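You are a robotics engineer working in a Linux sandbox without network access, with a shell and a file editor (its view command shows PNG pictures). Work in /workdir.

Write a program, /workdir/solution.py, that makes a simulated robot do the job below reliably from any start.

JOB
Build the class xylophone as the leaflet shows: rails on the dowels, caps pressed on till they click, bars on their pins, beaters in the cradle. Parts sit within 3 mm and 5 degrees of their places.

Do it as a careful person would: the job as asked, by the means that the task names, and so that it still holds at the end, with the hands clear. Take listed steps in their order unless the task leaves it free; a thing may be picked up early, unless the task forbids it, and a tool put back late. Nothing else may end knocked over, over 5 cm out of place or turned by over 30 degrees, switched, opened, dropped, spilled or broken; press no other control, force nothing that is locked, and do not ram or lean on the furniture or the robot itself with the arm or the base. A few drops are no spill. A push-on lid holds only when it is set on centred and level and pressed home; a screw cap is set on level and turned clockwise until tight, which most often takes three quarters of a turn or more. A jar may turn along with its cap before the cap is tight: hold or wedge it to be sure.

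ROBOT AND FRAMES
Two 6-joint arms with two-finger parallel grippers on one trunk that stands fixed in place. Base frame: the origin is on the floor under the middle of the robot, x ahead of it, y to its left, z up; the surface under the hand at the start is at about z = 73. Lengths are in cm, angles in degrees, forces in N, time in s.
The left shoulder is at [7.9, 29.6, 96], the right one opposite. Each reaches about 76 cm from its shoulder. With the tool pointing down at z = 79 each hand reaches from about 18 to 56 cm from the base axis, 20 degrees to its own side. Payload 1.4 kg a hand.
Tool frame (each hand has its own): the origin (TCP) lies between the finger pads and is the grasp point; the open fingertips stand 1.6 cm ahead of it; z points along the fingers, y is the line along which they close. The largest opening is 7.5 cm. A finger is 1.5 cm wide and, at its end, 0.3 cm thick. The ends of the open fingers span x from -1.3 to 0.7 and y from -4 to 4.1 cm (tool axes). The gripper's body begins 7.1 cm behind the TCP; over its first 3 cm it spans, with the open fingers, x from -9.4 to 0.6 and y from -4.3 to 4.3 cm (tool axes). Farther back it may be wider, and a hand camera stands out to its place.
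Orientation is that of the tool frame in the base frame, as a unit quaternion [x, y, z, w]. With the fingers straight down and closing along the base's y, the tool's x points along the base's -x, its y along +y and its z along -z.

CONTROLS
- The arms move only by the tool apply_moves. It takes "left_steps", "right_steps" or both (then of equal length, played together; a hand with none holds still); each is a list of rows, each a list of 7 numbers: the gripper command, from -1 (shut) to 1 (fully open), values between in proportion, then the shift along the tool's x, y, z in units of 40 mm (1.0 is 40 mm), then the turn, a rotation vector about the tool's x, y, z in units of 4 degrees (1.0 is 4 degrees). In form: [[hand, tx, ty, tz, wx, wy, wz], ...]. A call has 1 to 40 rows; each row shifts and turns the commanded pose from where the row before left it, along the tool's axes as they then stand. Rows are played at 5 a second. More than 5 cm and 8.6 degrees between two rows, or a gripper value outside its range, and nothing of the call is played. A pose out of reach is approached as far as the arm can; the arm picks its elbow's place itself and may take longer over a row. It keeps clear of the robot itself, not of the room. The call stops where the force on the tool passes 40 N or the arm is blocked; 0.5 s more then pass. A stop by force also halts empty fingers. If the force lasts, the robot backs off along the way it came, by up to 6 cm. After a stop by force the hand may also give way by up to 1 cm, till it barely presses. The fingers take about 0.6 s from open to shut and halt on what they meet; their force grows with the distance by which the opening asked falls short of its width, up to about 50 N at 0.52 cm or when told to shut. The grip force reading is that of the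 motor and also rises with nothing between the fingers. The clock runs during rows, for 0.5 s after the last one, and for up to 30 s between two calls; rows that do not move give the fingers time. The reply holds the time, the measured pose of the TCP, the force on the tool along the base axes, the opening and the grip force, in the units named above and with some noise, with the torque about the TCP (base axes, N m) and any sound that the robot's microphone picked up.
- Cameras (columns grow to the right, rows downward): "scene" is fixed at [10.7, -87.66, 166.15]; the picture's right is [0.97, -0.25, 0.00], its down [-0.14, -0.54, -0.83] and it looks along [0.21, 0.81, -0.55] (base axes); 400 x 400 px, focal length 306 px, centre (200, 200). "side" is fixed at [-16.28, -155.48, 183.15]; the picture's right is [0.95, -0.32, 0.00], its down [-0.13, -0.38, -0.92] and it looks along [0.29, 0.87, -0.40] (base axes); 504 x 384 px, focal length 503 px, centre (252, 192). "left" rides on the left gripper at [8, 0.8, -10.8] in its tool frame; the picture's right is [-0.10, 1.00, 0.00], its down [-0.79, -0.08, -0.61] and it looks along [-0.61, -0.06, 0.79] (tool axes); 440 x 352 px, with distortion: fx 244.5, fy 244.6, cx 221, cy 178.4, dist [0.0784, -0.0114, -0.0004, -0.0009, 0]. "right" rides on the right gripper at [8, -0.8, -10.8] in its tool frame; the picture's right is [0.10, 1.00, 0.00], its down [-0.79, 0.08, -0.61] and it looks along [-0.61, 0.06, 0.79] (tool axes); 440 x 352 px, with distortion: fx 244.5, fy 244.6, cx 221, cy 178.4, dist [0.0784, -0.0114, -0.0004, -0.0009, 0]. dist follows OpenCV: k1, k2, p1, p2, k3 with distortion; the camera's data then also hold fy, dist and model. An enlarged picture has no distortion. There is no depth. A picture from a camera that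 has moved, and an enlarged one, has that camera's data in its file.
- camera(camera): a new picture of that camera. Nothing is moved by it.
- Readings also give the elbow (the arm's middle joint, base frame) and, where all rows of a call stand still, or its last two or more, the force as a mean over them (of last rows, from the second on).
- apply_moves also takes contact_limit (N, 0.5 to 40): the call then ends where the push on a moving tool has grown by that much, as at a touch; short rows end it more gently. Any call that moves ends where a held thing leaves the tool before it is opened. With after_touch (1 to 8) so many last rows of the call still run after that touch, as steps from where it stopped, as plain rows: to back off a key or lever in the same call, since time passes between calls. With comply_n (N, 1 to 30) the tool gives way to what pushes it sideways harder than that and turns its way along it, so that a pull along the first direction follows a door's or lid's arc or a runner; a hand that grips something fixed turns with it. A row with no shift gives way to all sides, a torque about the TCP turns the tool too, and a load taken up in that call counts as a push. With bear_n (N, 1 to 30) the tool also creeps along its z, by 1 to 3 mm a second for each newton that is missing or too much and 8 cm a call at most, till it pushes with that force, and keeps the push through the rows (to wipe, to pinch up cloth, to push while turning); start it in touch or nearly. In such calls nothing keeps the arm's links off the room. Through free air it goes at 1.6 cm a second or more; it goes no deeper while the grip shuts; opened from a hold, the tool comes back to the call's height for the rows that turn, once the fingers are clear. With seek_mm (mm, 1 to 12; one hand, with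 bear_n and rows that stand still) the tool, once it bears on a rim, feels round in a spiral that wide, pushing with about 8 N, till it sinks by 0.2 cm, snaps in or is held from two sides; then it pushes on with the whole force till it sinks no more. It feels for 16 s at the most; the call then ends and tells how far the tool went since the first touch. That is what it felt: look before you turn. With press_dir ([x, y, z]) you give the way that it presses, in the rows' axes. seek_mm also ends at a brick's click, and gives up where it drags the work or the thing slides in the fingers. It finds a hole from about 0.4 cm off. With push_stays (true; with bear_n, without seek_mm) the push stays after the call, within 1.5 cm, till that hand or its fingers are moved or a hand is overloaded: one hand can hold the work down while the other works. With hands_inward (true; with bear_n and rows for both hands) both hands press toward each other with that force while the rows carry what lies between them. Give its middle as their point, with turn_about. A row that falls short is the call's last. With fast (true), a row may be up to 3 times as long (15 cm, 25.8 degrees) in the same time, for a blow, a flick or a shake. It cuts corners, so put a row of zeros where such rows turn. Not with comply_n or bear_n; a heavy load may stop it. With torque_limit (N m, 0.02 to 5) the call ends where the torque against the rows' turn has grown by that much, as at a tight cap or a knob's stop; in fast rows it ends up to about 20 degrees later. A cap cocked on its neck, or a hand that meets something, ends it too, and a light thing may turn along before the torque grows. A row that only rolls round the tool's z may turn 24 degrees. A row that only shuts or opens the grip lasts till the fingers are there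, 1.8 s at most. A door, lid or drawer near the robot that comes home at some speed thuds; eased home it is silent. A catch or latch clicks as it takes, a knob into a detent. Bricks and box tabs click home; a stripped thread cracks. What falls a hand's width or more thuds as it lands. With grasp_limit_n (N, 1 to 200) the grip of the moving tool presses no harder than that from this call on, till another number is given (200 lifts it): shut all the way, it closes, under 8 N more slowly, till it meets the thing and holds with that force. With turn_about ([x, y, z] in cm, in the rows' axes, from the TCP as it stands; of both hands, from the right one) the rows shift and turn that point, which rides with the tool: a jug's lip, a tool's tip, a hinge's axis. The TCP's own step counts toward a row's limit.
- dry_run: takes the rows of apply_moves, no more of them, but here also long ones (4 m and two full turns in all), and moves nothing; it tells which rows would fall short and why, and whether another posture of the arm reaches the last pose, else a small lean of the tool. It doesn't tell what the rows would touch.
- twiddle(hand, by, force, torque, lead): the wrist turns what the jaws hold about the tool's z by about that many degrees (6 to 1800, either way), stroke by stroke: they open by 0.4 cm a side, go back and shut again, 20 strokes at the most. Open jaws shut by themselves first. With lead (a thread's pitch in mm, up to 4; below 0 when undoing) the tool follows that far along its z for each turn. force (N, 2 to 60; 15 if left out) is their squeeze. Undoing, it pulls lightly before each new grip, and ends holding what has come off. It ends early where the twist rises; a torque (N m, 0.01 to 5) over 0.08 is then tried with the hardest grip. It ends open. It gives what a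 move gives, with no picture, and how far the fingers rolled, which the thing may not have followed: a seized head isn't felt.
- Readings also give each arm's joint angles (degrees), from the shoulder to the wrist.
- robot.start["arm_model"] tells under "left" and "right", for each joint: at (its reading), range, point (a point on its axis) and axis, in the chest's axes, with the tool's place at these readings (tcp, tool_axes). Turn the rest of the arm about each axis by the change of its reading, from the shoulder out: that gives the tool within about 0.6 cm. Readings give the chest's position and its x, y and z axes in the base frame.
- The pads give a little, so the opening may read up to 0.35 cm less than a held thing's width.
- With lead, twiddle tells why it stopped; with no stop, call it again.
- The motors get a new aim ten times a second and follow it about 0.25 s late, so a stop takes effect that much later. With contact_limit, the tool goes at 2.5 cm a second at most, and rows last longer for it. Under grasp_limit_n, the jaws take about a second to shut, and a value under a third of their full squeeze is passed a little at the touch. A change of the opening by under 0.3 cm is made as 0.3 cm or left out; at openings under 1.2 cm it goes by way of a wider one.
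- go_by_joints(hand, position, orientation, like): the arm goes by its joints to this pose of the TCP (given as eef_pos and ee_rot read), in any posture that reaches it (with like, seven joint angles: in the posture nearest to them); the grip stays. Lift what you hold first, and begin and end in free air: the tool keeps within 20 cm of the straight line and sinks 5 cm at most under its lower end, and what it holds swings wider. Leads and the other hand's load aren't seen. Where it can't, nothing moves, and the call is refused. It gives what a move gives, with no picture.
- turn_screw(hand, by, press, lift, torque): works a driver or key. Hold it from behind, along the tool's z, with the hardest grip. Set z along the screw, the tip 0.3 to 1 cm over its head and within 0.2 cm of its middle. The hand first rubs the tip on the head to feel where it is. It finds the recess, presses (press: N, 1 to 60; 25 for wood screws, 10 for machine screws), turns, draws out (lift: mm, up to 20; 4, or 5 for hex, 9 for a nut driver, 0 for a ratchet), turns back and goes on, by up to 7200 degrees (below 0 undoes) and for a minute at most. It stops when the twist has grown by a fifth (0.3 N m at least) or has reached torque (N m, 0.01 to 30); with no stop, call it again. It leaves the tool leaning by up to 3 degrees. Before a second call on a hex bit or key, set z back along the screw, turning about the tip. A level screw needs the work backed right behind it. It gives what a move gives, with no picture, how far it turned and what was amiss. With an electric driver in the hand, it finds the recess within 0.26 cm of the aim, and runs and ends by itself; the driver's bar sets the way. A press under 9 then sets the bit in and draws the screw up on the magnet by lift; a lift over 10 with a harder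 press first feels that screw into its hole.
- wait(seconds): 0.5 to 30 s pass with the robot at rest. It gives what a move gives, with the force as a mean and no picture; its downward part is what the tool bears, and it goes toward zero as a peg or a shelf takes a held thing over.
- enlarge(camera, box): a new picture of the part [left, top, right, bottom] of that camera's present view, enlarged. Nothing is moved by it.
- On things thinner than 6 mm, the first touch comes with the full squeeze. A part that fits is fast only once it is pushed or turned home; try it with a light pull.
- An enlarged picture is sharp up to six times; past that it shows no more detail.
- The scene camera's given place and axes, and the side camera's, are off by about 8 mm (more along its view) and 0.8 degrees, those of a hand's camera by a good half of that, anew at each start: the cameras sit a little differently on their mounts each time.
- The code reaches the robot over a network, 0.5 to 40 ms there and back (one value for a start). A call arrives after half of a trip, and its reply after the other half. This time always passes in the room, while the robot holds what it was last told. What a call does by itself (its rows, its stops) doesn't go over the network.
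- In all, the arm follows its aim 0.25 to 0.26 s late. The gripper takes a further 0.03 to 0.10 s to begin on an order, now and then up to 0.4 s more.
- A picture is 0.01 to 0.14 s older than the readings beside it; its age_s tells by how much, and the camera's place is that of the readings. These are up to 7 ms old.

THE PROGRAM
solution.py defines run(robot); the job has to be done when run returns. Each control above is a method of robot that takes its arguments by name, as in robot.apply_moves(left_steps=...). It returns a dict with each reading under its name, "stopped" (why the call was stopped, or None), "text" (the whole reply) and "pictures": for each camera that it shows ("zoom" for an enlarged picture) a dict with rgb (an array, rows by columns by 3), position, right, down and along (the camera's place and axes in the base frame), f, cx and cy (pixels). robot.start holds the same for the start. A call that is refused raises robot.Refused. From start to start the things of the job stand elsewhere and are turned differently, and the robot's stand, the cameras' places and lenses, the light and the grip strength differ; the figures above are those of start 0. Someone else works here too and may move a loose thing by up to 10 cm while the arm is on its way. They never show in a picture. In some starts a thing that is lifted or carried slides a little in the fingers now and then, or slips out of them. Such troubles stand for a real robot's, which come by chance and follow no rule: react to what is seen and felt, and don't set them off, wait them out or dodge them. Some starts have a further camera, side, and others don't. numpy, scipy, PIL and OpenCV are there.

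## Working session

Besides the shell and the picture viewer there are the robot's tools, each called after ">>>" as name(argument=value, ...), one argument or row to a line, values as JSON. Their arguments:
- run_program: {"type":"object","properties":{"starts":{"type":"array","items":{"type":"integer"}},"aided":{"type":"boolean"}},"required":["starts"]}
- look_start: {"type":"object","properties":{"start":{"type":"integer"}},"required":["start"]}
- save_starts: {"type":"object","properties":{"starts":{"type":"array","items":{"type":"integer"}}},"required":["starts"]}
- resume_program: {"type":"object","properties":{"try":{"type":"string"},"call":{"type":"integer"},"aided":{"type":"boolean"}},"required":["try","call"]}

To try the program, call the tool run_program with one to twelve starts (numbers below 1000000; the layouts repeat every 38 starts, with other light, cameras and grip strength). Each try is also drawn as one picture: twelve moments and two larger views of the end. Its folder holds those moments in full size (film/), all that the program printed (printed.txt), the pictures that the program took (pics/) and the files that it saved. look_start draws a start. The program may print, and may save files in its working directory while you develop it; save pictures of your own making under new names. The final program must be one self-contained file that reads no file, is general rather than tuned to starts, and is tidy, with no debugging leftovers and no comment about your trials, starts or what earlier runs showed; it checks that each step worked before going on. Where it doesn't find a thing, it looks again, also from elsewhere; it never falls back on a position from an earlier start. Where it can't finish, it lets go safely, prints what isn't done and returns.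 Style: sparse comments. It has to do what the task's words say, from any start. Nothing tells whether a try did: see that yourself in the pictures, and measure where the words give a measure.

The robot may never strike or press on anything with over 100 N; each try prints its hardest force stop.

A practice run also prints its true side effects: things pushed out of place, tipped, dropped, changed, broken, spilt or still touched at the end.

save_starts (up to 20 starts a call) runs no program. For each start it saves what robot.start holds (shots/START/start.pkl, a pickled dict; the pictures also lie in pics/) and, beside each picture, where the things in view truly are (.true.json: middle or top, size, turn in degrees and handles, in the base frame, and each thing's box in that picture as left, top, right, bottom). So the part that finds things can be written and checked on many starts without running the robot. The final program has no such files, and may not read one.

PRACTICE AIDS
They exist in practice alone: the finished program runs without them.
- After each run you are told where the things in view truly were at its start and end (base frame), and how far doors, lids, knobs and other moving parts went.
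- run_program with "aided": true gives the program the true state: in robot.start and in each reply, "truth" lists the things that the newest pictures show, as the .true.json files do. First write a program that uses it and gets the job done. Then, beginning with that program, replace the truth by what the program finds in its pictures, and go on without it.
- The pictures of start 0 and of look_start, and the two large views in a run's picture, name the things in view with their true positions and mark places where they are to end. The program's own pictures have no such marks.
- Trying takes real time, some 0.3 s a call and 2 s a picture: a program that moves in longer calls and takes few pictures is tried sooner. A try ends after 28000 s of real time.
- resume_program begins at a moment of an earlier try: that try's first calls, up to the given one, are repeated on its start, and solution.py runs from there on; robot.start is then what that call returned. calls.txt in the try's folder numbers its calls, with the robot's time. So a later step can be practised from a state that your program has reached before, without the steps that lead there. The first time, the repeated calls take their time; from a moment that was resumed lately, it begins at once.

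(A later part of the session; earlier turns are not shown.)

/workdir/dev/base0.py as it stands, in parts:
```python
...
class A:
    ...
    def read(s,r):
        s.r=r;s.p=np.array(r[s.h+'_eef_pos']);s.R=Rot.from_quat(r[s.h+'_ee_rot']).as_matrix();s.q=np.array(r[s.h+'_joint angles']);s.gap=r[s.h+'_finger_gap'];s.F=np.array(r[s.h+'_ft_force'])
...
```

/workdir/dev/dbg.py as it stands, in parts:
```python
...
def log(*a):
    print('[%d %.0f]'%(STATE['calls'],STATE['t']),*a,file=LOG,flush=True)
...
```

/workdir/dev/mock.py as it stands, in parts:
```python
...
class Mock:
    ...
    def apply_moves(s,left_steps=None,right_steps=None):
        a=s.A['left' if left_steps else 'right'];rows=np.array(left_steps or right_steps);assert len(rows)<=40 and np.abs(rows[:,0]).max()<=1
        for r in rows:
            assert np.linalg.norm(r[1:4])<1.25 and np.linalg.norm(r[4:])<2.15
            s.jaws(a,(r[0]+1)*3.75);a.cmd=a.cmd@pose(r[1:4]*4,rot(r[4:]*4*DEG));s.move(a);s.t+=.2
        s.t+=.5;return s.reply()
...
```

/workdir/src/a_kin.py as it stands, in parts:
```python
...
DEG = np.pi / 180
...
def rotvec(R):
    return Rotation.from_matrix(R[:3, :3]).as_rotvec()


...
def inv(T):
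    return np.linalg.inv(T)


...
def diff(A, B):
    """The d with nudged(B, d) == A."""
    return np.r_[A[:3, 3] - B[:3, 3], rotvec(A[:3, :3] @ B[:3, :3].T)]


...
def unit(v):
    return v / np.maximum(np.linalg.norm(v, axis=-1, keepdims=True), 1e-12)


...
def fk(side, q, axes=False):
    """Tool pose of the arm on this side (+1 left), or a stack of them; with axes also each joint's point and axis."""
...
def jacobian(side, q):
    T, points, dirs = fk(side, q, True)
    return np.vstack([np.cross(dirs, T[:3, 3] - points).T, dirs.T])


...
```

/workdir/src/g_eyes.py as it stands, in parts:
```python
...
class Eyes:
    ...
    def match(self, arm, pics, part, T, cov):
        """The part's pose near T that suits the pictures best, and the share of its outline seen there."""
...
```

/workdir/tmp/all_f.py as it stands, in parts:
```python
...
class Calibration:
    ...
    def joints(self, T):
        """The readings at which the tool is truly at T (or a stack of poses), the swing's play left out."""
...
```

```bash
cd /workdir; cat src/a_kin.py
```

```text
"""Builds the class xylophone: rails on the dowels, caps pressed on, bars on their pins, beaters in the cradle.

The kit's shapes are matched to the pictures of the hands' cameras; that tells both where the parts lie and where the
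tools truly are. Lengths are in cm, angles in radians.
"""
import contextlib
import functools
import itertools
from collections import namedtuple

import cv2
import numpy as np
from scipy import ndimage
from scipy.linalg import block_diag
from scipy.spatial import ConvexHull, cKDTree
from scipy.spatial.transform import Rotation

DEG = np.pi / 180
X, Y, Z = np.eye(3)


# ---------------------------------------------------------------- poses

def rot(v):
    return cv2.Rodrigues(np.asarray(v, float))[0]


def rotvec(R):
    return Rotation.from_matrix(R[:3, :3]).as_rotvec()


def pose(p=(0, 0, 0), R=None):
    T = np.eye(4)
    T[:3, 3] = p
    if R is not None:
        T[:3, :3] = R
    return T


def inv(T):
    return np.linalg.inv(T)


def apply(T, P):
    return np.asarray(P, float) @ T[:3, :3].T + T[:3, 3]


def flat(x, y, z, yaw=0.0):
    return pose((x, y, z), rot(Z * yaw))


def shifted(T, d):
    return pose(T[:3, 3] + d, T[:3, :3])


def nudged(T, d):
    """T shifted by d[:3] and turned about its own origin by d[3:], both in the outer axes."""
    return pose(T[:3, 3] + d[:3], rot(d[3:]) @ T[:3, :3])


def diff(A, B):
    """The d with nudged(B, d) == A."""
    return np.r_[A[:3, 3] - B[:3, 3], rotvec(A[:3, :3] @ B[:3, :3].T)]


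def straight(A, B, pace=1.5):
    """Poses from A to B, without A."""
    d = diff(B, A)
    n = int(np.ceil(max(np.linalg.norm(d[:3]) / pace, np.linalg.norm(d[3:]) / (5 * DEG)) - 1e-6))
    return [nudged(A, d * (i + 1) / n) for i in range(n)]


def spread(shifts, degrees, T=np.eye(4)):
    """A covariance of shifts along and turns about the axes of T."""
    root = block_diag(T[:3, :3], T[:3, :3]) * np.r_[np.ones(3) * shifts, np.ones(3) * degrees * DEG]
    return root @ root.T


def yaw_of(T):
    return np.arctan2(T[1, 0], T[0, 0])


def unit(v):
    return v / np.maximum(np.linalg.norm(v, axis=-1, keepdims=True), 1e-12)


def tool(p, yaw=0.0, pitch=0.0):
    """Fingers down, leaning ahead by pitch, the whole turned by yaw; they close level."""
    return pose(p, rot(Z * yaw) @ rot(-Y * pitch) @ np.diag([-1.0, 1, -1]))


# ---------------------------------------------------------------- arm kinematics

UPPER, FORE, BEND, WRIST = 26.4, np.hypot(24.5, 6), np.arctan2(6, 24.5), 7.4
TCP = np.array([4.4, 0, 16.63])
Q_LOW = np.array([-148, -88, -64, -88, -88, -118]) * DEG
Q_HIGH = np.array([148, 118, 69, 88, 88, 118]) * DEG
AXES = np.array([Z, Y, Y, Y, -Z, X])
LINKS = np.array([(2, 0, 0), (0, 0, UPPER), (24.5, 0, 6), (WRIST, 0, 0), (0, 0, 0), (TCP[2], 0, -TCP[0])])


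def fk(side, q, axes=False):
    """Tool pose of the arm on this side (+1 left), or a stack of them; with axes also each joint's point and axis."""
    p, R, points, dirs = np.array([6.0, 30.0 * side, 96.0]), np.eye(3), [], []
    for angle, axis, link in zip(np.moveaxis(q, -1, 0)[..., None, None], AXES, LINKS):
        points.append(p)
        dirs.append(R @ axis)
        along = np.outer(axis, axis)
        R = R @ (along + np.cos(angle) * (np.eye(3) - along) + np.sin(angle) * np.cross(np.eye(3), axis))
        p = p + R @ link
    T = np.zeros(q.shape[:-1] + (4, 4))
    T[..., :3, :3], T[..., :3, 3], T[..., 3, 3] = R @ np.array([Z, Y, -X]), p, 1
    return (T, np.array(points), np.array(dirs)) if axes else T


def jacobian(side, q):
    T, points, dirs = fk(side, q, True)
    return np.vstack([np.cross(dirs, T[:3, 3] - points).T, dirs.T])


def ik(side, T):
    """Joint angles for a tool pose, or a stack of them; beyond the arm's length the elbow comes out straight."""
    R = T[..., :3, :3]
    x, y, z = np.moveaxis(T[..., :3, 3] - R @ TCP - (6, 30 * side, 96), -1, 0)
    swing = np.arctan2(y, x)
    R, c, s = np.moveaxis(R, (-2, -1), (0, 1)), np.cos(swing), np.sin(swing)
    out, across, up = c * R[0] + s * R[1], c * R[1] - s * R[0], R[2]
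    dip, turn = np.arctan2(-up[2], out[2]), -np.arcsin(np.clip(across[2], -1, 1))
    c, s = np.cos(dip), np.sin(dip)
    roll = np.arctan2(s * out[1] + c * up[1], np.sin(turn) * (c * out[1] - s * up[1]) + np.cos(turn) * across[1])
    r, h = np.hypot(x, y) - 2 - WRIST * c, z + WRIST * s
    bend = np.arccos(np.clip((r * r + h * h - UPPER ** 2 - FORE ** 2) / (2 * UPPER * FORE), -1, 1))
    shoulder = np.arctan2(r, h) - np.arctan2(FORE * np.sin(bend), UPPER + FORE * np.cos(bend))
    elbow = bend - np.pi / 2 + BEND
    return np.stack([swing, shoulder, elbow, dip - shoulder - elbow, turn, roll], -1)


def gravity(q):
    """Roughly what the arm's weight does at joints 2 to 5."""
    upper, fore, dip = np.moveaxis(np.cumsum(q[..., 1:4], -1), -1, 0)
    wrist = (1.1 + 0.7 * np.cos(q[..., 4])) * np.cos(dip)
    elbow = wrist + 4.9 * np.cos(fore) + 1.2 * np.sin(fore)
    return np.stack([elbow + 8.4 * np.sin(upper), elbow, wrist, -0.7 * np.sin(dip) * np.sin(q[..., 4])], -1)


def slack(side, q):
    """How far (radians) the arm stays from its joints' ends and from the plate it stands on; below 0 out of reach."""
    points = np.array([(8, 0.8 * side, -10.8), (0.6, 2.2, 0.8), (0.6, -2.2, 0.8), (1, 6, -8.6), (1, -6, -8.6),
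                       (-9, 4.7, -8), (-9, -4.7, -8)])
    front, top = np.array([(19.2, 87.2)] + [(17.9, 87)] * 2 + [(15.5, 91)] * 2 + [(18.7, 90.4)] * 2).T
    x, y, z = np.moveaxis(fk(side, q)[..., :3, :] @ np.c_[points, np.ones(7)].T, -2, 0)
    room = np.minimum(np.maximum(x - front, z - top).min(-1), np.hypot(x[..., 0] - 6, y[..., 0] - 30 * side) - 10.7)
    return np.minimum(np.minimum(q - Q_LOW, Q_HIGH - q).min(-1), room / 7)
```

```bash
cd /workdir && sed -n 180,190p runs/036_start533/calls.txt | cut -c1-700; grep -n "bear\|TROUBLE" runs/036_start526/log.txt | sed -n 1,24p | cut -c1-200
```

```text
180 210.4 s enlarge
181 210.4 s enlarge
182 212.2 s apply_moves
183 213.8 s apply_moves
184 215.8 s apply_moves
185 217.3 s apply_moves
186 219.1 s apply_moves
187 221.2 s apply_moves
188 224.9 s apply_moves
189 226.0 s apply_moves
190 226.8 s go_by_joints
47:[63 91] TROUBLE the rail isn't where it was
139:[187 230]      bear [-0. -0. -3.] [58.87  1.64 81.95] F [ 3.5  -2.06  3.96] gap 1.46 
140:[188 231]      bear [-0. -0. -6.] [58.62  1.69 81.18] F [ 1.32 -0.97  5.07] gap 1.46 
145:[194 236]      bear [ -0.  -0. -10.] [58.72  1.64 81.04] F [-1.85  0.73 10.44] gap 1.46 
146:[195 237]      bear [ -0.  -0. -16.] [58.6   1.56 80.79] F [-0.29 -0.07 17.38] gap 1.46 
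147:[196 239]      bear [ -0.  -0. -21.] [58.4   1.55 80.49] F [-4.46  2.31 22.37] gap 1.46 
149:[197 240] TROUBLE stopped in row 5 (left hand): the arm was blocked; the commanded pose is now the measured one
150:[198 242]      bear [-0. -0. -0.] [58.71  1.42 81.19] F [-8.    4.34  0.34] gap 1.46 CLICK
174:[232 286]      bear [-0. -0. -3.] [ 57.11 -30.18  81.96] F [-8.61 -0.86  0.08] gap 1.46 
178:[237 289]      bear [ -0.  -0. -10.] [ 57.15 -30.18  81.39] F [ 3.78 -0.29  9.79] gap 1.46 
179:[238 291]      bear [ -0.  -0. -16.] [ 57.14 -30.17  81.16] F [ 3.25 -0.14 16.02] gap 1.46 
181:[239 292]      bear [ -0.  -0. -21.] [ 57.07 -30.22  80.84] F [ 0.34  0.05 21.02] gap 1.46 CLICK
182:[240 294]      bear [-0. -0. -0.] [ 57.21 -30.2   81.54] F [-4.4  -0.35  1.23] gap 1.46 CLICK
210:[280 340]      bear [-0. -0. -3.] [50.15  0.81 81.21] F [-3.35  1.85  2.4 ] gap 1.49 
211:[281 341]      bear [-0. -0. -6.] [50.11  0.83 81.1 ] F [-1.33  0.89  5.51] gap 1.49 
225:[297 354]      bear [-0. -0. -3.] [49.9   0.97 81.26] F [-0.96  0.21  2.25] gap 1.49 
226:[298 355]      bear [-0. -0. -6.] [49.85  0.96 81.17] F [ 0.26 -0.39  7.04] gap 1.49 
237:[312 367]      bear [-0. -0. -3.] [49.82  1.16 81.53] F [-1.56  1.09  2.46] gap 1.49 
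238:[313 368]      bear [-0. -0. -6.] [49.87  1.07 81.15] F [ 1.93 -1.08  6.07] gap 1.49 
249:[326 379]      bear [-0. -0. -3.] [49.19  1.43 81.82] F [ 3.48 -2.4   2.81] gap 1.49 
250:[327 380]      bear [-0. -0. -6.] [49.17  1.42 81.27] F [ 3.81 -2.42  5.27] gap 1.49 
255:[333 385]      bear [ -0.  -0. -10.] [49.15  1.38 81.15] F [ 2.53 -1.63 11.19] gap 1.49 
256:[334 386]      bear [ -0.  -0. -16.] [49.06  1.35 80.99] F [-0.73  0.43 16.56] gap 1.49 
258:[335 388]      bear [ -0.  -0. -21.] [48.94  1.38 80.7 ] F [-0.35  0.13 21.39] gap 1.49 CLICK
```

```bash
cd /workdir && cat > dev/t61.py <<'EOF'
import sys,glob,re,numpy as np
exec(open('/workdir/src/a_kin.py').read())
np.set_printoptions(precision=2,suppress=True,linewidth=200)
rows=[]
for d in sorted(glob.glob('/workdir/runs/0[23]*_start*')):
    try: L=open(d+'/log.txt').read().splitlines();J=np.loadtxt(d+'/joints.txt')
    except Exception: continue
    if J.ndim<2: continue
    last=None
    for i,l in enumerate(L):
        m=re.match(r'\[(\d+) \d+\]\s+bear \[\s*-0\.\s+-0\.\s+-(\d+)\.\]',l)
        b=re.match(r'\[(\d+) \d+\] TROUBLE stopped in row (\d+).*blocked',l)
        if m: last=int(m[1])
        if b and last!=int(b[1])-1: continue
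        if (m and int(m[2])>=16) or b:
            c=int((m or b)[1]);r=J[J[:,0]==c];p=J[J[:,0]==c-1]
            if not len(r) or not len(p): continue
            r=r[0];side=r[1];aim=r[10:16];q=r[4:10]
            A,T=fk(side,aim),fk(side,q);dd=diff(A,T)
            rows.append((d[-12:],c,'BLOCK'+b[2] if b else int(m[2]),round(np.linalg.norm(dd[:3]),2),round(np.linalg.norm(dd[3:])/DEG,2),dd[:3],(aim-q)/DEG,'dt %.2f'%(r[2]-p[0][2])))
for r in sorted(rows,key=lambda r:-r[3])[:90]: print(*r)
EOF
python3 dev/t61.py | cut -c1-220
```

```text
036_start526 197 BLOCK5 18.92 26.36 [-10.56   4.82 -14.94] [ 0.   10.79  6.5   9.05 -0.04 -0.32] dt 1.40
031_start445 286 BLOCK5 17.3 24.25 [-10.15   3.71 -13.51] [ 0.   10.47  6.19  7.58  0.54 -0.03] dt 1.60
035_start521 186 BLOCK5 17.08 23.95 [ -9.88   3.63 -13.45] [ 0.   10.51  6.    7.44  0.55 -0.05] dt 1.90
035_start517 186 BLOCK5 16.9 23.97 [ -9.62   4.72 -13.07] [ 0.   11.38  6.48  6.11 -0.51  0.1 ] dt 1.50
027_start205 498 BLOCK4 16.77 26.47 [-12.7   -1.99 -10.77] [ 0.01 10.84  6.87  8.76  0.77 -0.19] dt 1.30
027_start197 395 BLOCK5 16.75 24.98 [-12.03  -1.73 -11.52] [ 0.03 10.47  6.34  8.15  0.51  0.1 ] dt 1.50
031_start425 210 BLOCK5 16.66 22.96 [ -9.64   3.34 -13.17] [ 0.   10.57  5.82  6.56  0.14 -0.02] dt 1.60
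029_start338 247 BLOCK5 16.23 22.04 [ -8.3   -4.27 -13.28] [ 0.02  9.27  5.44  7.33  0.38 -0.02] dt 2.00
036_start526 196 21 16.08 22.24 [ -8.59   3.9  -13.02] [ 0.    9.09  5.47  7.67 -0.   -0.29] dt 1.60
036_start533 599 BLOCK5 16.08 22.19 [ -8.58   3.89 -13.03] [ 0.    9.14  5.47  7.58 -0.38  0.02] dt 2.00
027_start221 273 BLOCK5 16.07 23.64 [-10.23   3.92 -11.77] [ 0.   10.77  6.29  6.59  0.93 -0.23] dt 1.50
036_start533 466 BLOCK5 16.06 22.15 [ -8.56   3.85 -13.03] [ 0.    9.11  5.53  7.51 -0.41 -0.01] dt 2.00
036_start533 558 BLOCK5 16.06 22.08 [ -8.58   3.89 -13.01] [ 0.    9.14  5.56  7.38 -0.43  0.02] dt 2.00
031_start437 316 BLOCK5 16.05 21.73 [ -8.96   3.73 -12.79] [ 0.    9.2   5.43  7.11 -0.77  0.2 ] dt 2.00
036_start533 649 BLOCK5 16.05 22.08 [ -8.63   3.9  -12.96] [ 0.    9.07  5.58  7.43 -0.47  0.07] dt 2.00
036_start533 752 BLOCK5 16.05 22.05 [ -8.59   3.9  -12.98] [ 0.    9.23  5.42  7.39 -0.34  0.  ] dt 2.00
030_start306 238 BLOCK5 15.97 22.51 [ -9.71  -2.37 -12.46] [ 0.   11.17  6.3   5.04  0.28 -0.03] dt 1.50
036_start533 838 BLOCK5 15.97 22.0 [ -8.51   3.89 -12.94] [ 0.    9.19  5.48  7.33 -0.39  0.04] dt 2.10
036_start530 234 BLOCK5 15.95 22.77 [ -9.38   3.74 -12.35] [ 0.   11.23  6.25  5.28 -0.06  0.16] dt 1.50
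036_start533 516 BLOCK5 15.95 21.94 [ -8.56   3.85 -12.89] [ 0.    9.14  5.47  7.32 -0.3  -0.01] dt 2.10
036_start533 705 BLOCK5 15.92 21.94 [ -8.56   3.85 -12.86] [ 0.    9.11  5.52  7.32 -0.48  0.07] dt 2.00
036_start533 793 BLOCK5 15.89 21.9 [ -8.45   3.82 -12.9 ] [ 0.    9.1   5.52  7.28 -0.4   0.01] dt 2.00
036_start533 378 BLOCK5 15.87 21.9 [ -8.49   3.85 -12.85] [ 0.    9.04  5.49  7.36 -0.3  -0.05] dt 2.00
036_start533 239 BLOCK5 15.86 21.89 [ -8.42   3.84 -12.88] [ 0.    9.11  5.37  7.4  -0.39  0.01] dt 2.00
036_start533 288 BLOCK5 15.86 21.8 [ -8.39   3.82 -12.91] [ 0.    9.17  5.42  7.21 -0.37 -0.02] dt 2.00
024_start104 384 BLOCK5 15.85 29.42 [-12.89   1.7   -9.07] [-0.02  8.31  5.88 15.08  2.95  0.  ] dt 2.00
036_start533 332 BLOCK5 15.84 21.82 [ -8.41   3.77 -12.89] [ 0.    9.17  5.45  7.2  -0.4   0.01] dt 2.00
036_start533 426 BLOCK5 15.81 21.8 [ -8.36   3.78 -12.87] [ 0.    9.21  5.33  7.26 -0.34 -0.02] dt 2.10
029_start320 222 BLOCK5 15.75 21.72 [ -8.47   3.78 -12.72] [ 0.    9.01  5.45  7.25 -0.73  0.04] dt 2.00
027_start197 337 BLOCK3 15.72 21.78 [-10.05  -1.46 -12.01] [ 0.   12.02  6.36  3.4   0.04  0.08] dt 1.10
029_start338 294 BLOCK5 15.53 22.44 [-10.1    0.33 -11.8 ] [ 0.02 10.78  6.24  5.43  0.27 -0.05] dt 1.60
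033_start472 248 BLOCK5 15.53 21.46 [ -8.32   3.66 -12.59] [-0.01  9.01  5.34  7.1  -0.77  0.04] dt 2.10
031_start419 193 BLOCK5 15.49 21.3 [ -8.09   3.71 -12.68] [ 0.    9.12  5.32  6.85 -0.33 -0.03] dt 2.00
031_start402 222 BLOCK5 15.47 21.8 [ -9.     3.47 -12.09] [ 0.   11.02  6.33  4.45  0.05  0.08] dt 1.40
036_start533 184 BLOCK5 15.38 21.19 [ -8.03   3.66 -12.59] [ 0.    9.1   5.21  6.88 -0.35 -0.01] dt 2.00
031_start437 382 BLOCK5 15.34 22.07 [ -9.82  -0.62 -11.76] [-0.01 10.81  6.21  5.05 -0.68  0.14] dt 1.60
031_start437 241 BLOCK5 15.31 20.55 [ -8.09   3.41 -12.55] [ 0.    9.3   5.15  6.1  -0.5   0.08] dt 2.00
029_start305 245 BLOCK5 14.88 20.91 [ -9.13  -0.56 -11.73] [ 0.05 10.65  6.28  3.98 -0.15  0.08] dt 1.80
027_start205 497 29 14.82 23.23 [-10.92  -1.72  -9.87] [ 0.01  9.56  6.05  7.62  0.71 -0.18] dt 1.50
035_start517 185 25 14.79 20.9 [ -8.15   4.   -11.68] [ 0.    9.85  5.61  5.44 -0.46  0.09] dt 1.60
031_start445 285 21 14.69 20.44 [ -8.26   3.   -11.77] [ 0.    8.84  5.21  6.39  0.45 -0.03] dt 1.60
035_start522 211 25 14.57 20.93 [ -7.48   5.09 -11.41] [ 0.    9.74  5.72  5.46  0.22 -0.02] dt 1.60
027_start197 394 25 14.53 21.57 [-10.09  -1.44 -10.36] [0.03 9.06 5.5  7.   0.42 0.1 ] dt 1.50
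035_start521 185 21 14.51 20.22 [ -8.06   2.95 -11.7 ] [ 0.    8.87  5.02  6.32  0.47 -0.04] dt 1.50
029_start331 202 21 14.48 20.13 [ -8.01   2.9  -11.71] [0.   8.89 5.1  6.15 0.39 0.  ] dt 1.60
027_start197 253 BLOCK5 14.42 19.9 [ -8.24   2.85 -11.48] [ 0.    8.74  5.03  6.13  0.34 -0.02] dt 2.00
028_start256 198 25 14.39 20.63 [ -7.36   5.02 -11.29] [ 0.    9.64  5.62  5.37  0.33 -0.04] dt 1.50
029_start328 322 29 14.39 20.66 [ -8.49  -3.23 -11.16] [ 0.   10.79  5.7   4.17 -0.07 -0.06] dt 1.50
031_start425 209 21 14.13 19.33 [ -7.88   2.73 -11.41] [ 0.    8.93  4.86  5.55  0.11 -0.03] dt 1.50
026_start154 239 25 14.01 19.78 [ -8.27  -2.02 -11.12] [ 0.    9.64  5.51  4.63  0.25 -0.05] dt 1.50
027_start197 336 29 14.01 19.48 [ -8.67  -1.24 -10.94] [ 0.   10.62  5.64  3.22  0.01  0.08] dt 1.50
027_start221 272 25 14.01 20.52 [ -8.61   3.28 -10.56] [ 0.    9.33  5.44  5.75  0.81 -0.2 ] dt 1.50
035_start520 257 25 14.0 19.98 [ -6.93  -4.72 -11.21] [-0.02  9.66  5.56  4.76  0.03 -0.06] dt 1.60
027_start192 276 21 13.95 19.87 [ -8.04   2.25 -11.18] [0.   8.56 4.99 6.32 0.15 0.01] dt 1.50
024_start104 383 29 13.92 25.47 [-11.17   1.39  -8.2 ] [-0.02  7.34  5.32 12.69  2.65 -0.05] dt 1.50
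030_start306 237 25 13.92 19.54 [ -8.2   -2.01 -11.07] [ 0.    9.65  5.45  4.44  0.23 -0.02] dt 1.60
036_start530 233 25 13.92 19.76 [ -7.91   3.15 -11.01] [ 0.    9.74  5.4   4.62 -0.05  0.15] dt 1.50
026_start166 251 25 13.85 19.92 [ -8.54  -1.29 -10.83] [ 0.    9.43  5.47  5.02  0.28 -0.12] dt 1.60
030_start306 183 21 13.81 19.57 [ -7.96   2.26 -11.06] [ 0.    8.49  5.05  6.04 -0.06 -0.01] dt 1.50
031_start437 433 29 13.79 19.2 [ -7.58   3.85 -10.85] [ 0.   10.49  5.89  2.82 -0.14  0.02] dt 1.60
036_start534 214 25 13.77 19.31 [ -7.97  -1.94 -11.06] [ 0.    9.63  5.45  4.23  0.12 -0.08] dt 1.60
026_start154 195 21 13.73 19.27 [ -7.74   2.18 -11.13] [ 0.    8.73  4.99  5.55 -0.02  0.02] dt 1.50
036_start528 232 25 13.67 19.62 [ -8.64   0.27 -10.58] [ 0.    9.33  5.48  4.81  0.14 -0.04] dt 1.50
031_start425 263 25 13.65 19.33 [ -8.43  -1.22 -10.67] [ 0.    9.34  5.54  4.45 -0.1   0.04] dt 1.50
026_start169 193 21 13.62 18.91 [ -6.81  -3.94 -11.11] [-0.    8.68  4.96  5.28  0.21 -0.04] dt 1.50
029_start328 271 29 13.61 19.21 [ -8.21   1.65 -10.73] [ 0.   10.43  5.66  3.12 -0.36  0.12] dt 1.60
029_start338 293 25 13.53 19.44 [ -8.51   0.28 -10.51] [ 0.02  9.32  5.39  4.74  0.25 -0.05] dt 1.50
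031_start401 208 25 13.52 18.98 [ -6.84   4.43 -10.78] [ 0.    9.6   5.31  4.07 -0.18  0.07] dt 1.60
031_start402 221 25 13.49 18.96 [ -7.63   2.95 -10.73] [0.   9.51 5.5  3.95 0.05 0.08] dt 1.60
035_start515 297 29 13.49 21.27 [-7.88 -6.16 -9.05] [0.03 9.19 5.94 6.13 0.42 0.14] dt 1.60
028_start247 285 25 13.45 19.31 [ -8.44  -0.42 -10.47] [ 0.08  9.25  5.36  4.69 -0.8   0.22] dt 1.50
026_start186 313 25 13.44 19.08 [ -6.87  -4.38 -10.68] [ 0.    9.44  5.26  4.38  0.18 -0.04] dt 1.50
031_start437 381 25 13.42 19.25 [ -8.33  -0.53 -10.5 ] [-0.01  9.35  5.38  4.51 -0.6   0.12] dt 1.60
026_start189 428 21 13.26 18.63 [ -7.56  -2.55 -10.6 ] [ 0.    8.46  4.99  5.17 -0.35  0.07] dt 1.60
035_start516 187 25 13.21 18.52 [ -7.37   2.84 -10.59] [-0.02  9.48  5.24  3.8  -0.13 -0.04] dt 1.50
036_start531 251 21 13.18 18.61 [ -7.53  -2.55 -10.51] [ 0.    8.5   4.8   5.31 -0.22  0.17] dt 1.50
028_start184 298 25 13.13 18.42 [ -7.73  -0.4  -10.6 ] [ 0.    9.59  5.18  3.65 -0.16 -0.01] dt 1.60
026_start184 244 25 12.99 18.27 [ -7.61  -0.43 -10.52] [ 0.    9.52  5.11  3.65 -0.27  0.07] dt 1.60
028_start189 240 21 12.99 18.16 [ -7.33  -2.48 -10.42] [ 0.    8.45  4.77  4.94 -0.26  0.1 ] dt 1.50
029_start315 198 25 12.98 18.63 [ -7.78   2.3  -10.13] [0.   9.24 5.27 4.11 0.03 0.05] dt 1.50
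027_start205 496 25 12.97 20.21 [-9.26 -1.47 -8.97] [ 0.01  8.3   5.26  6.65  0.62 -0.16] dt 1.60
031_start409 217 29 12.94 18.06 [ -6.66   3.6  -10.5 ] [ 0.    9.97  5.2   1.64 -6.59 -0.09] dt 1.50
029_start305 244 25 12.91 18.04 [ -7.64  -0.47 -10.39] [ 0.05  9.17  5.44  3.43 -0.12  0.07] dt 1.50
027_start213 251 21 12.74 17.8 [ -6.75   3.3  -10.29] [ 0.    8.45  4.87  4.47 -0.27 -0.03] dt 1.50
035_start519 236 25 12.67 18.22 [-7.44 -2.8  -9.86] [ 0.    9.04  5.32  3.86  0.05 -0.07] dt 1.50
035_start516 236 29 12.63 18.11 [-7.89 -1.24 -9.78] [ 0.    9.86  5.53  2.72 -0.17  0.02] dt 1.50
029_start320 330 25 12.59 18.01 [-6.78  3.75 -9.92] [ 0.    9.13  5.24  3.64 -0.45  0.12] dt 1.60
029_start328 321 25 12.57 18.02 [-7.21 -2.72 -9.93] [ 0.    9.36  4.9   3.76 -0.06 -0.06] dt 1.50
029_start338 246 16 12.51 16.84 [ -6.05  -3.1  -10.5 ] [ 0.02  7.08  4.13  5.63  0.27 -0.  ] dt 1.50
035_start519 283 37 12.5 18.69 [-8.27  1.51 -9.25] [-0.   10.73  5.77  0.75  7.26 -0.32] dt 1.50
```

```bash
cd /workdir && cp solution.py tmp/dbg_036.py && cat > dev/x8.py <<'EOF'
np.set_printoptions(precision=2,suppress=True,linewidth=200)
K=np.array([8000, 8000, 8000, 2000, 2000, 2000])
class A:
    def __init__(s,robot,hand,aim):
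        s.robot,s.hand,s.side=robot,hand,1 if hand=='left' else -1;s.aim=np.array(aim);s.t=0;s.note(robot.start)
    def note(s,r):
        own={k.split('_',1)[1]:v for k,v in r.items() if k.startswith(s.hand+'_')}
        s.q=(np.delete(list(own['joint angles']),2)-(0,0,90,0,90,0))*np.where((0,1,1,1,0,0),1,-s.side)*DEG
        s.F=np.array(own.get('mean force',own['ft_force']));s.dt=r['time']-s.t;s.t=r['time'];s.r=r;s.p=np.array(own['eef_pos'])
    def play(s,aims,tag='',**k):
        rows=[]
        while aims:
            D=inv(fk(s.side,s.aim))@fk(s.side,aims[0])
            parts=int(max(np.linalg.norm(D[:3,3])/4.5,np.linalg.norm(rotvec(D))/(8*DEG)))+1
            aim=aims.pop(0) if parts==1 else s.aim+(aims[0]-s.aim)/parts
            D,s.aim=inv(fk(s.side,s.aim))@fk(s.side,aim),aim
            rows.append([-1,*(D[:3,3]/4).tolist(),*(rotvec(D)/DEG/4).tolist()])
        r=s.robot.apply_moves(**{s.hand+'_steps':rows},**k);s.note(r)
        d=diff(fk(s.side,s.aim),fk(s.side,s.q))
        odd={k:v for k,v in r.items() if not k.startswith(('left_','right_','chest','time','text','pictures','truth','arm_model','stopped in','stops so')) and 'times; it has' not in k and 'joints allow' not in k and 'head pan' not in k and v is not None}
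        print(tag,len(rows),'rows dt %.1f off %.1f'%(s.dt,np.linalg.norm(d[:3])),'p',s.p,'F',s.F,odd)
        if r['stopped']: s.aim=s.q.copy()
    def want(s,f): return s.q+np.array([0,0.04,-0.17,0.07,0,0])*DEG+(-Z*f)@jacobian(s.side,s.q)[:3]/K
    def bear(s,f,ramp=3,rest=2,**k):
        aim=s.want(f);s.play([s.aim+(aim-s.aim)*(i+1)/ramp for i in range(ramp)]+[aim]*rest,'bear %d'%f,**k)
def run(robot):
    a=A(robot,'left',AIM)
    print('T2 bear_n')
    T=fk(1,a.q);d=unit(diff(fk(1,a.want(10)),T)[:3]);R=fk(1,a.aim)[:3,:3]
    a.play([a.aim]*15,'bear_n',bear_n=27,press_dir=(R.T@d).tolist())
    print(a.r['text'][:1500])
    a.play([a.aim]*2,'still')
EOF
python3 - <<'EOF'
import numpy as np
J=np.loadtxt('/workdir/runs/036_start533/joints.txt');r=J[J[:,0]==183][0]
open('/workdir/solution.py','w').write(open('/workdir/src/a_kin.py').read()+'\nAIM=%r\n'%r[10:16].tolist()+open('/workdir/dev/x8.py').read())
EOF
```

```text
(no output)
```

>>> resume_program(
  try="036_start533",
  call=183,
)

```text
start 533: the program ran to its end; ended at 219 s after 2 calls; force stops 0; side effects: xylo cap1 is still touched; picture: runs/037_start533/film.png
truly, at the start (base frame, cm): pinned felt rail middle [35.3, -11.0, 75.7], turned -90.0 degrees; pinned felt rail middle [39.3, -11.0, 75.7], turned -90.0 degrees; red note bar middle [56.7, -36.6, 74.7], turned -90.0 degrees; orange note bar middle [56.7, 19.5, 74.7], turned -90.0 degrees; yellow note bar middle [56.7, -46.4, 74.7], turned -90.0 degrees; green note bar middle [37.6, 21.4, 74.7], turned 91.0 degrees; teal note bar middle [56.7, -31.7, 74.7], turned -90.0 degrees; blue note bar middle [56.7, 24.4, 74.7], turned -90.0 degrees; purple note bar middle [40.9, -42.2, 74.7], turned -31.0 degrees; pink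 note bar middle [56.7, 14.6, 74.7], turned -90.0 degrees; xylophone beater middle [54.9, 29.2, 76.1], turned 90.0 degrees; xylophone beater middle [54.8, -51.2, 76.1], turned 90.0 degrees; black dowel cap middle [45.1, 25.3, 75.0], turned -124.0 degrees; black dowel cap middle [34.5, 10.5, 75.0], turned -150.0 degrees; black dowel cap middle [31.4, -27.6, 73.8], turned -102.0 degrees; xylophone work board middle [49.6, -11.0, 74.8], turned -90.0 degrees
truly, at the end (base frame, cm): pinned felt rail middle [54.1, -11.0, 79.7], turned -86.0 degrees; pinned felt rail middle [62.1, -11.0, 79.7], turned -94.0 degrees; red note bar middle [56.7, -36.6, 74.7], turned -90.0 degrees; orange note bar middle [56.7, 19.5, 74.7], turned -90.0 degrees; yellow note bar middle [56.7, -46.4, 74.7], turned -90.0 degrees; green note bar middle [37.6, 21.4, 74.7], turned 91.0 degrees; teal note bar middle [56.7, -31.7, 74.7], turned -90.0 degrees; blue note bar middle [56.7, 24.4, 74.7], turned -90.0 degrees; purple note bar middle [40.9, -42.2, 74.7], turned -31.0 degrees; pink note bar middle [56.7, 14.6, 74.7], turned -90.0 degrees; xylophone beater middle [54.9, 29.2, 76.1], turned 90.0 degrees; xylophone beater middle [54.8, -51.2, 76.1], turned 90.0 degrees; black dowel cap middle [45.1, 25.3, 75.0], turned -124.0 degrees; black dowel cap middle [63.1, 4.6, 80.2], turned 153.0 degrees; black dowel cap middle [62.1, -42.6, 75.0], turned 72.0 degrees; xylophone sound box middle [53.9, -11.0, 77.3], turned -90.0 degrees
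T2 bear_n
bear_n 15 rows dt 3.8 off 11.9 p [62.54  4.19 82.11] F [-2.37  1.02 23.2 ] {'stopped': 'stopped in row 15 (left hand): the arm was blocked; the commanded pose is now the measured one', 'heard': 'snap'}
time: 217.6
left_eef_pos: [62.54, 4.19, 82.11]
left_ee_rot: [0.251, 0.895, -0.091, 0.358]
left_ft_force: [-3.7, 0.9, 3.8]
left_mean force: [-2.37, 1.02, 23.2]
left_moment: [0.17, 0.09, -0.01]
left_finger_gap: 1.48
left_gripper_force: 55.0
left_joint angles: [23.8, 59.1, 0.0, 60.6, 17.1, 85.7, -5.9]
left_elbow: [28.59, 20.0, 109.61]
right_eef_pos: [26.76, -46.14, 95.61]
right_ee_rot: [0.338, 0.935, -0.038, 0.104]
right_ft_force: [-0.4, 0.1, 0.6]
right_mean force: [0.47, 0.18, -0.93]
right_moment: [-0.02, 0.04, -0.02]
right_finger_gap: 6.01
right_gripper_force: 0.1
right_joint angles: [-37.8, -3.9, 0.0, 113.0, 58.2, 90.5, 1.9]
right_elbow: [6.1, -30.11, 122.31]
left joints allow a turn about the tool's z of: [110.0, -120.0]
chest position: [-0.02, 0.01, 96.0]
chest axes: [[1.0, 0.0, 0.0002], [0.0, 1.0, 0.0], [-0.0002, 0.0, 1.0]]
heard: snap
stops so far: 1
stopped in row 15 (left hand): the arm was blocked; the commanded pose is now the measured one
still 2 rows dt 1.0 off 0.2 p [62.57  4.21 82.2 ] F [-6.74  2.86  2.47] {}
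```

```bash
cd /workdir && python3 - <<'EOF'
import re
s=open('dev/x8.py').read()
s=s[:s.index('def run(robot)')]+'''def run(robot):
    a=A(robot,'left',AIM)
    def creep(n,rows,**k):
        T=fk(1,a.q);d=unit(diff(fk(1,a.want(10)),T)[:3]);R=fk(1,a.aim)[:3,:3]
        a.play([a.aim]*rows,'bear_n %d'%n,bear_n=n,press_dir=(R.T@d).tolist(),**k)
    print('quick 29');a.bear(29,3,3);a.bear(0)
    print('quick 33 from 10');a.bear(10);a.bear(33,3,3);a.bear(0)
    print('slow 33 from 10');a.bear(10);a.bear(33,12,3);a.bear(0)
    print('long rest 25');a.bear(10);a.bear(25,3,12);a.bear(0)
    print('long rest 33');a.bear(10);a.bear(33,3,12);a.bear(0)
    print('creep 30');a.bear(10);a.bear(16);creep(30,30);a.bear(0)
'''
open('dev/x8.py','w').write(s)
import numpy as np
J=np.loadtxt('/workdir/runs/036_start533/joints.txt');r=J[J[:,0]==183][0]
open('/workdir/solution.py','w').write(open('/workdir/src/a_kin.py').read()+'\nAIM=%r\n'%r[10:16].tolist()+open('/workdir/dev/x8.py').read())
EOF
```

```text
(no output)
```

>>> resume_program(
  try="036_start533",
  call=183,
)

```text
start 533: the program ran to its end; ended at 243 s after 18 calls; force stops 0; side effects: xylo cap1 is still touched; picture: runs/038_start533/film.png
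truly, at the start (base frame, cm): pinned felt rail middle [35.3, -11.0, 75.7], turned -90.0 degrees; pinned felt rail middle [39.3, -11.0, 75.7], turned -90.0 degrees; red note bar middle [56.7, -36.6, 74.7], turned -90.0 degrees; orange note bar middle [56.7, 19.5, 74.7], turned -90.0 degrees; yellow note bar middle [56.7, -46.4, 74.7], turned -90.0 degrees; green note bar middle [37.6, 21.4, 74.7], turned 91.0 degrees; teal note bar middle [56.7, -31.7, 74.7], turned -90.0 degrees; blue note bar middle [56.7, 24.4, 74.7], turned -90.0 degrees; purple note bar middle [40.9, -42.2, 74.7], turned -31.0 degrees; pink note bar middle [56.7, 14.6, 74.7], turned -90.0 degrees; xylophone beater middle [54.9, 29.2, 76.1], turned 90.0 degrees; xylophone beater middle [54.8, -51.2, 76.1], turned 90.0 degrees; black dowel cap middle [45.1, 25.3, 75.0], turned -124.0 degrees; black dowel cap middle [34.5, 10.5, 75.0], turned -150.0 degrees; black dowel cap middle [31.4, -27.6, 73.8], turned -102.0 degrees; xylophone work board middle [49.6, -11.0, 74.8], turned -90.0 degrees
truly, at the end (base frame, cm): pinned felt rail middle [54.1, -11.0, 79.7], turned -86.0 degrees; pinned felt rail middle [62.2, -11.0, 79.7], turned -94.0 degrees; red note bar middle [56.7, -36.6, 74.7], turned -90.0 degrees; orange note bar middle [56.7, 19.5, 74.7], turned -90.0 degrees; yellow note bar middle [56.7, -46.4, 74.7], turned -90.0 degrees; green note bar middle [37.6, 21.4, 74.7], turned 91.0 degrees; teal note bar middle [56.7, -31.7, 74.7], turned -90.0 degrees; blue note bar middle [56.7, 24.4, 74.7], turned -90.0 degrees; purple note bar middle [40.9, -42.2, 74.7], turned -31.0 degrees; pink note bar middle [56.7, 14.6, 74.7], turned -90.0 degrees; xylophone beater middle [54.9, 29.2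, 76.1], turned 90.0 degrees; xylophone beater middle [54.8, -51.2, 76.1], turned 90.0 degrees; black dowel cap middle [63.1, 4.6, 80.2], turned 158.0 degrees; black dowel cap middle [62.1, -42.6, 75.0], turned 72.0 degrees; purple jack plug middle [69.0, 17.2, 73.6], turned -180.0 degrees; xylophone sound box middle [53.9, -11.1, 77.3], turned -90.0 degrees
quick 29
bear 29 6 rows dt 1.4 off 21.2 p [62.53  4.12 82.02] F [ 0.17 -0.3  29.64] {'stopped': 'stopped in row 5 (left hand): the arm was blocked; the commanded pose is now the measured one', 'heard': 'snap'}
bear 0 5 rows dt 1.5 off 0.1 p [62.65  4.18 82.17] F [-10.48   4.44   1.77] {}
quick 33 from 10
bear 10 5 rows dt 1.5 off 7.2 p [62.62  4.21 81.8 ] F [-0.99  0.57 12.49] {}
bear 33 9 rows dt 1.7 off 23.7 p [62.53  4.12 81.88] F [-14.    6.8   2.9] {'stopped': 'stopped in row 6 (left hand): the arm was blocked; the commanded pose is now the measured one'}
bear 0 5 rows dt 1.5 off 0.3 p [62.64  4.05 82.15] F [-10.38   4.6    2.28] {}
slow 33 from 10
bear 10 5 rows dt 1.5 off 7.2 p [62.54  3.94 81.79] F [-5.29  2.62 11.99] {}
bear 33 15 rows dt 2.4 off 23.8 p [62.6   4.04 82.1 ] F [-12.9   6.3   3.3] {'stopped': 'stopped in row 10 (left hand): the arm was blocked; the commanded pose is now the measured one'}
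bear 0 5 rows dt 1.5 off 0.1 p [62.62  4.02 82.15] F [-9.4   4.68  1.59] {}
long rest 25
bear 10 5 rows dt 1.5 off 7.1 p [62.61  3.98 81.77] F [ 0.17 -0.16 12.76] {}
bear 25 15 rows dt 1.6 off 18.4 p [62.58  4.02 82.08] F [-4.45  2.03 25.87] {'stopped': 'stopped in row 6 (left hand): the arm was blocked; the commanded pose is now the measured one'}
bear 0 5 rows dt 1.5 off 0.1 p [62.65  3.99 82.19] F [-11.29   5.5    0.79] {}
long rest 33
bear 10 5 rows dt 1.5 off 7.2 p [62.57  3.92 81.81] F [ 1.95 -0.38 12.55] {}
bear 33 18 rows dt 1.8 off 23.5 p [62.55  4.08 81.67] F [-13.1   6.    1.7] {'stopped': 'stopped in row 7 (left hand): the arm was blocked; the commanded pose is now the measured one'}
bear 0 5 rows dt 1.5 off 0.4 p [62.7   4.02 82.17] F [-9.72  4.28  2.66] {}
creep 30
bear 10 5 rows dt 1.5 off 7.1 p [62.65  3.95 81.77] F [-4.16  1.74 11.38] {}
bear 16 5 rows dt 1.5 off 11.4 p [62.58  3.88 81.5 ] F [-6.15  3.1  18.6 ] {}
bear_n 30 30 rows dt 2.6 off 12.0 p [62.55  4.07 82.12] F [-1.89  0.95 23.93] {'stopped': 'stopped in row 10 (left hand): the arm was blocked; the commanded pose is now the measured one'}
bear 0 5 rows dt 1.5 off 0.0 p [62.61  4.04 82.19] F [-10.11   4.34   1.17] {}
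```

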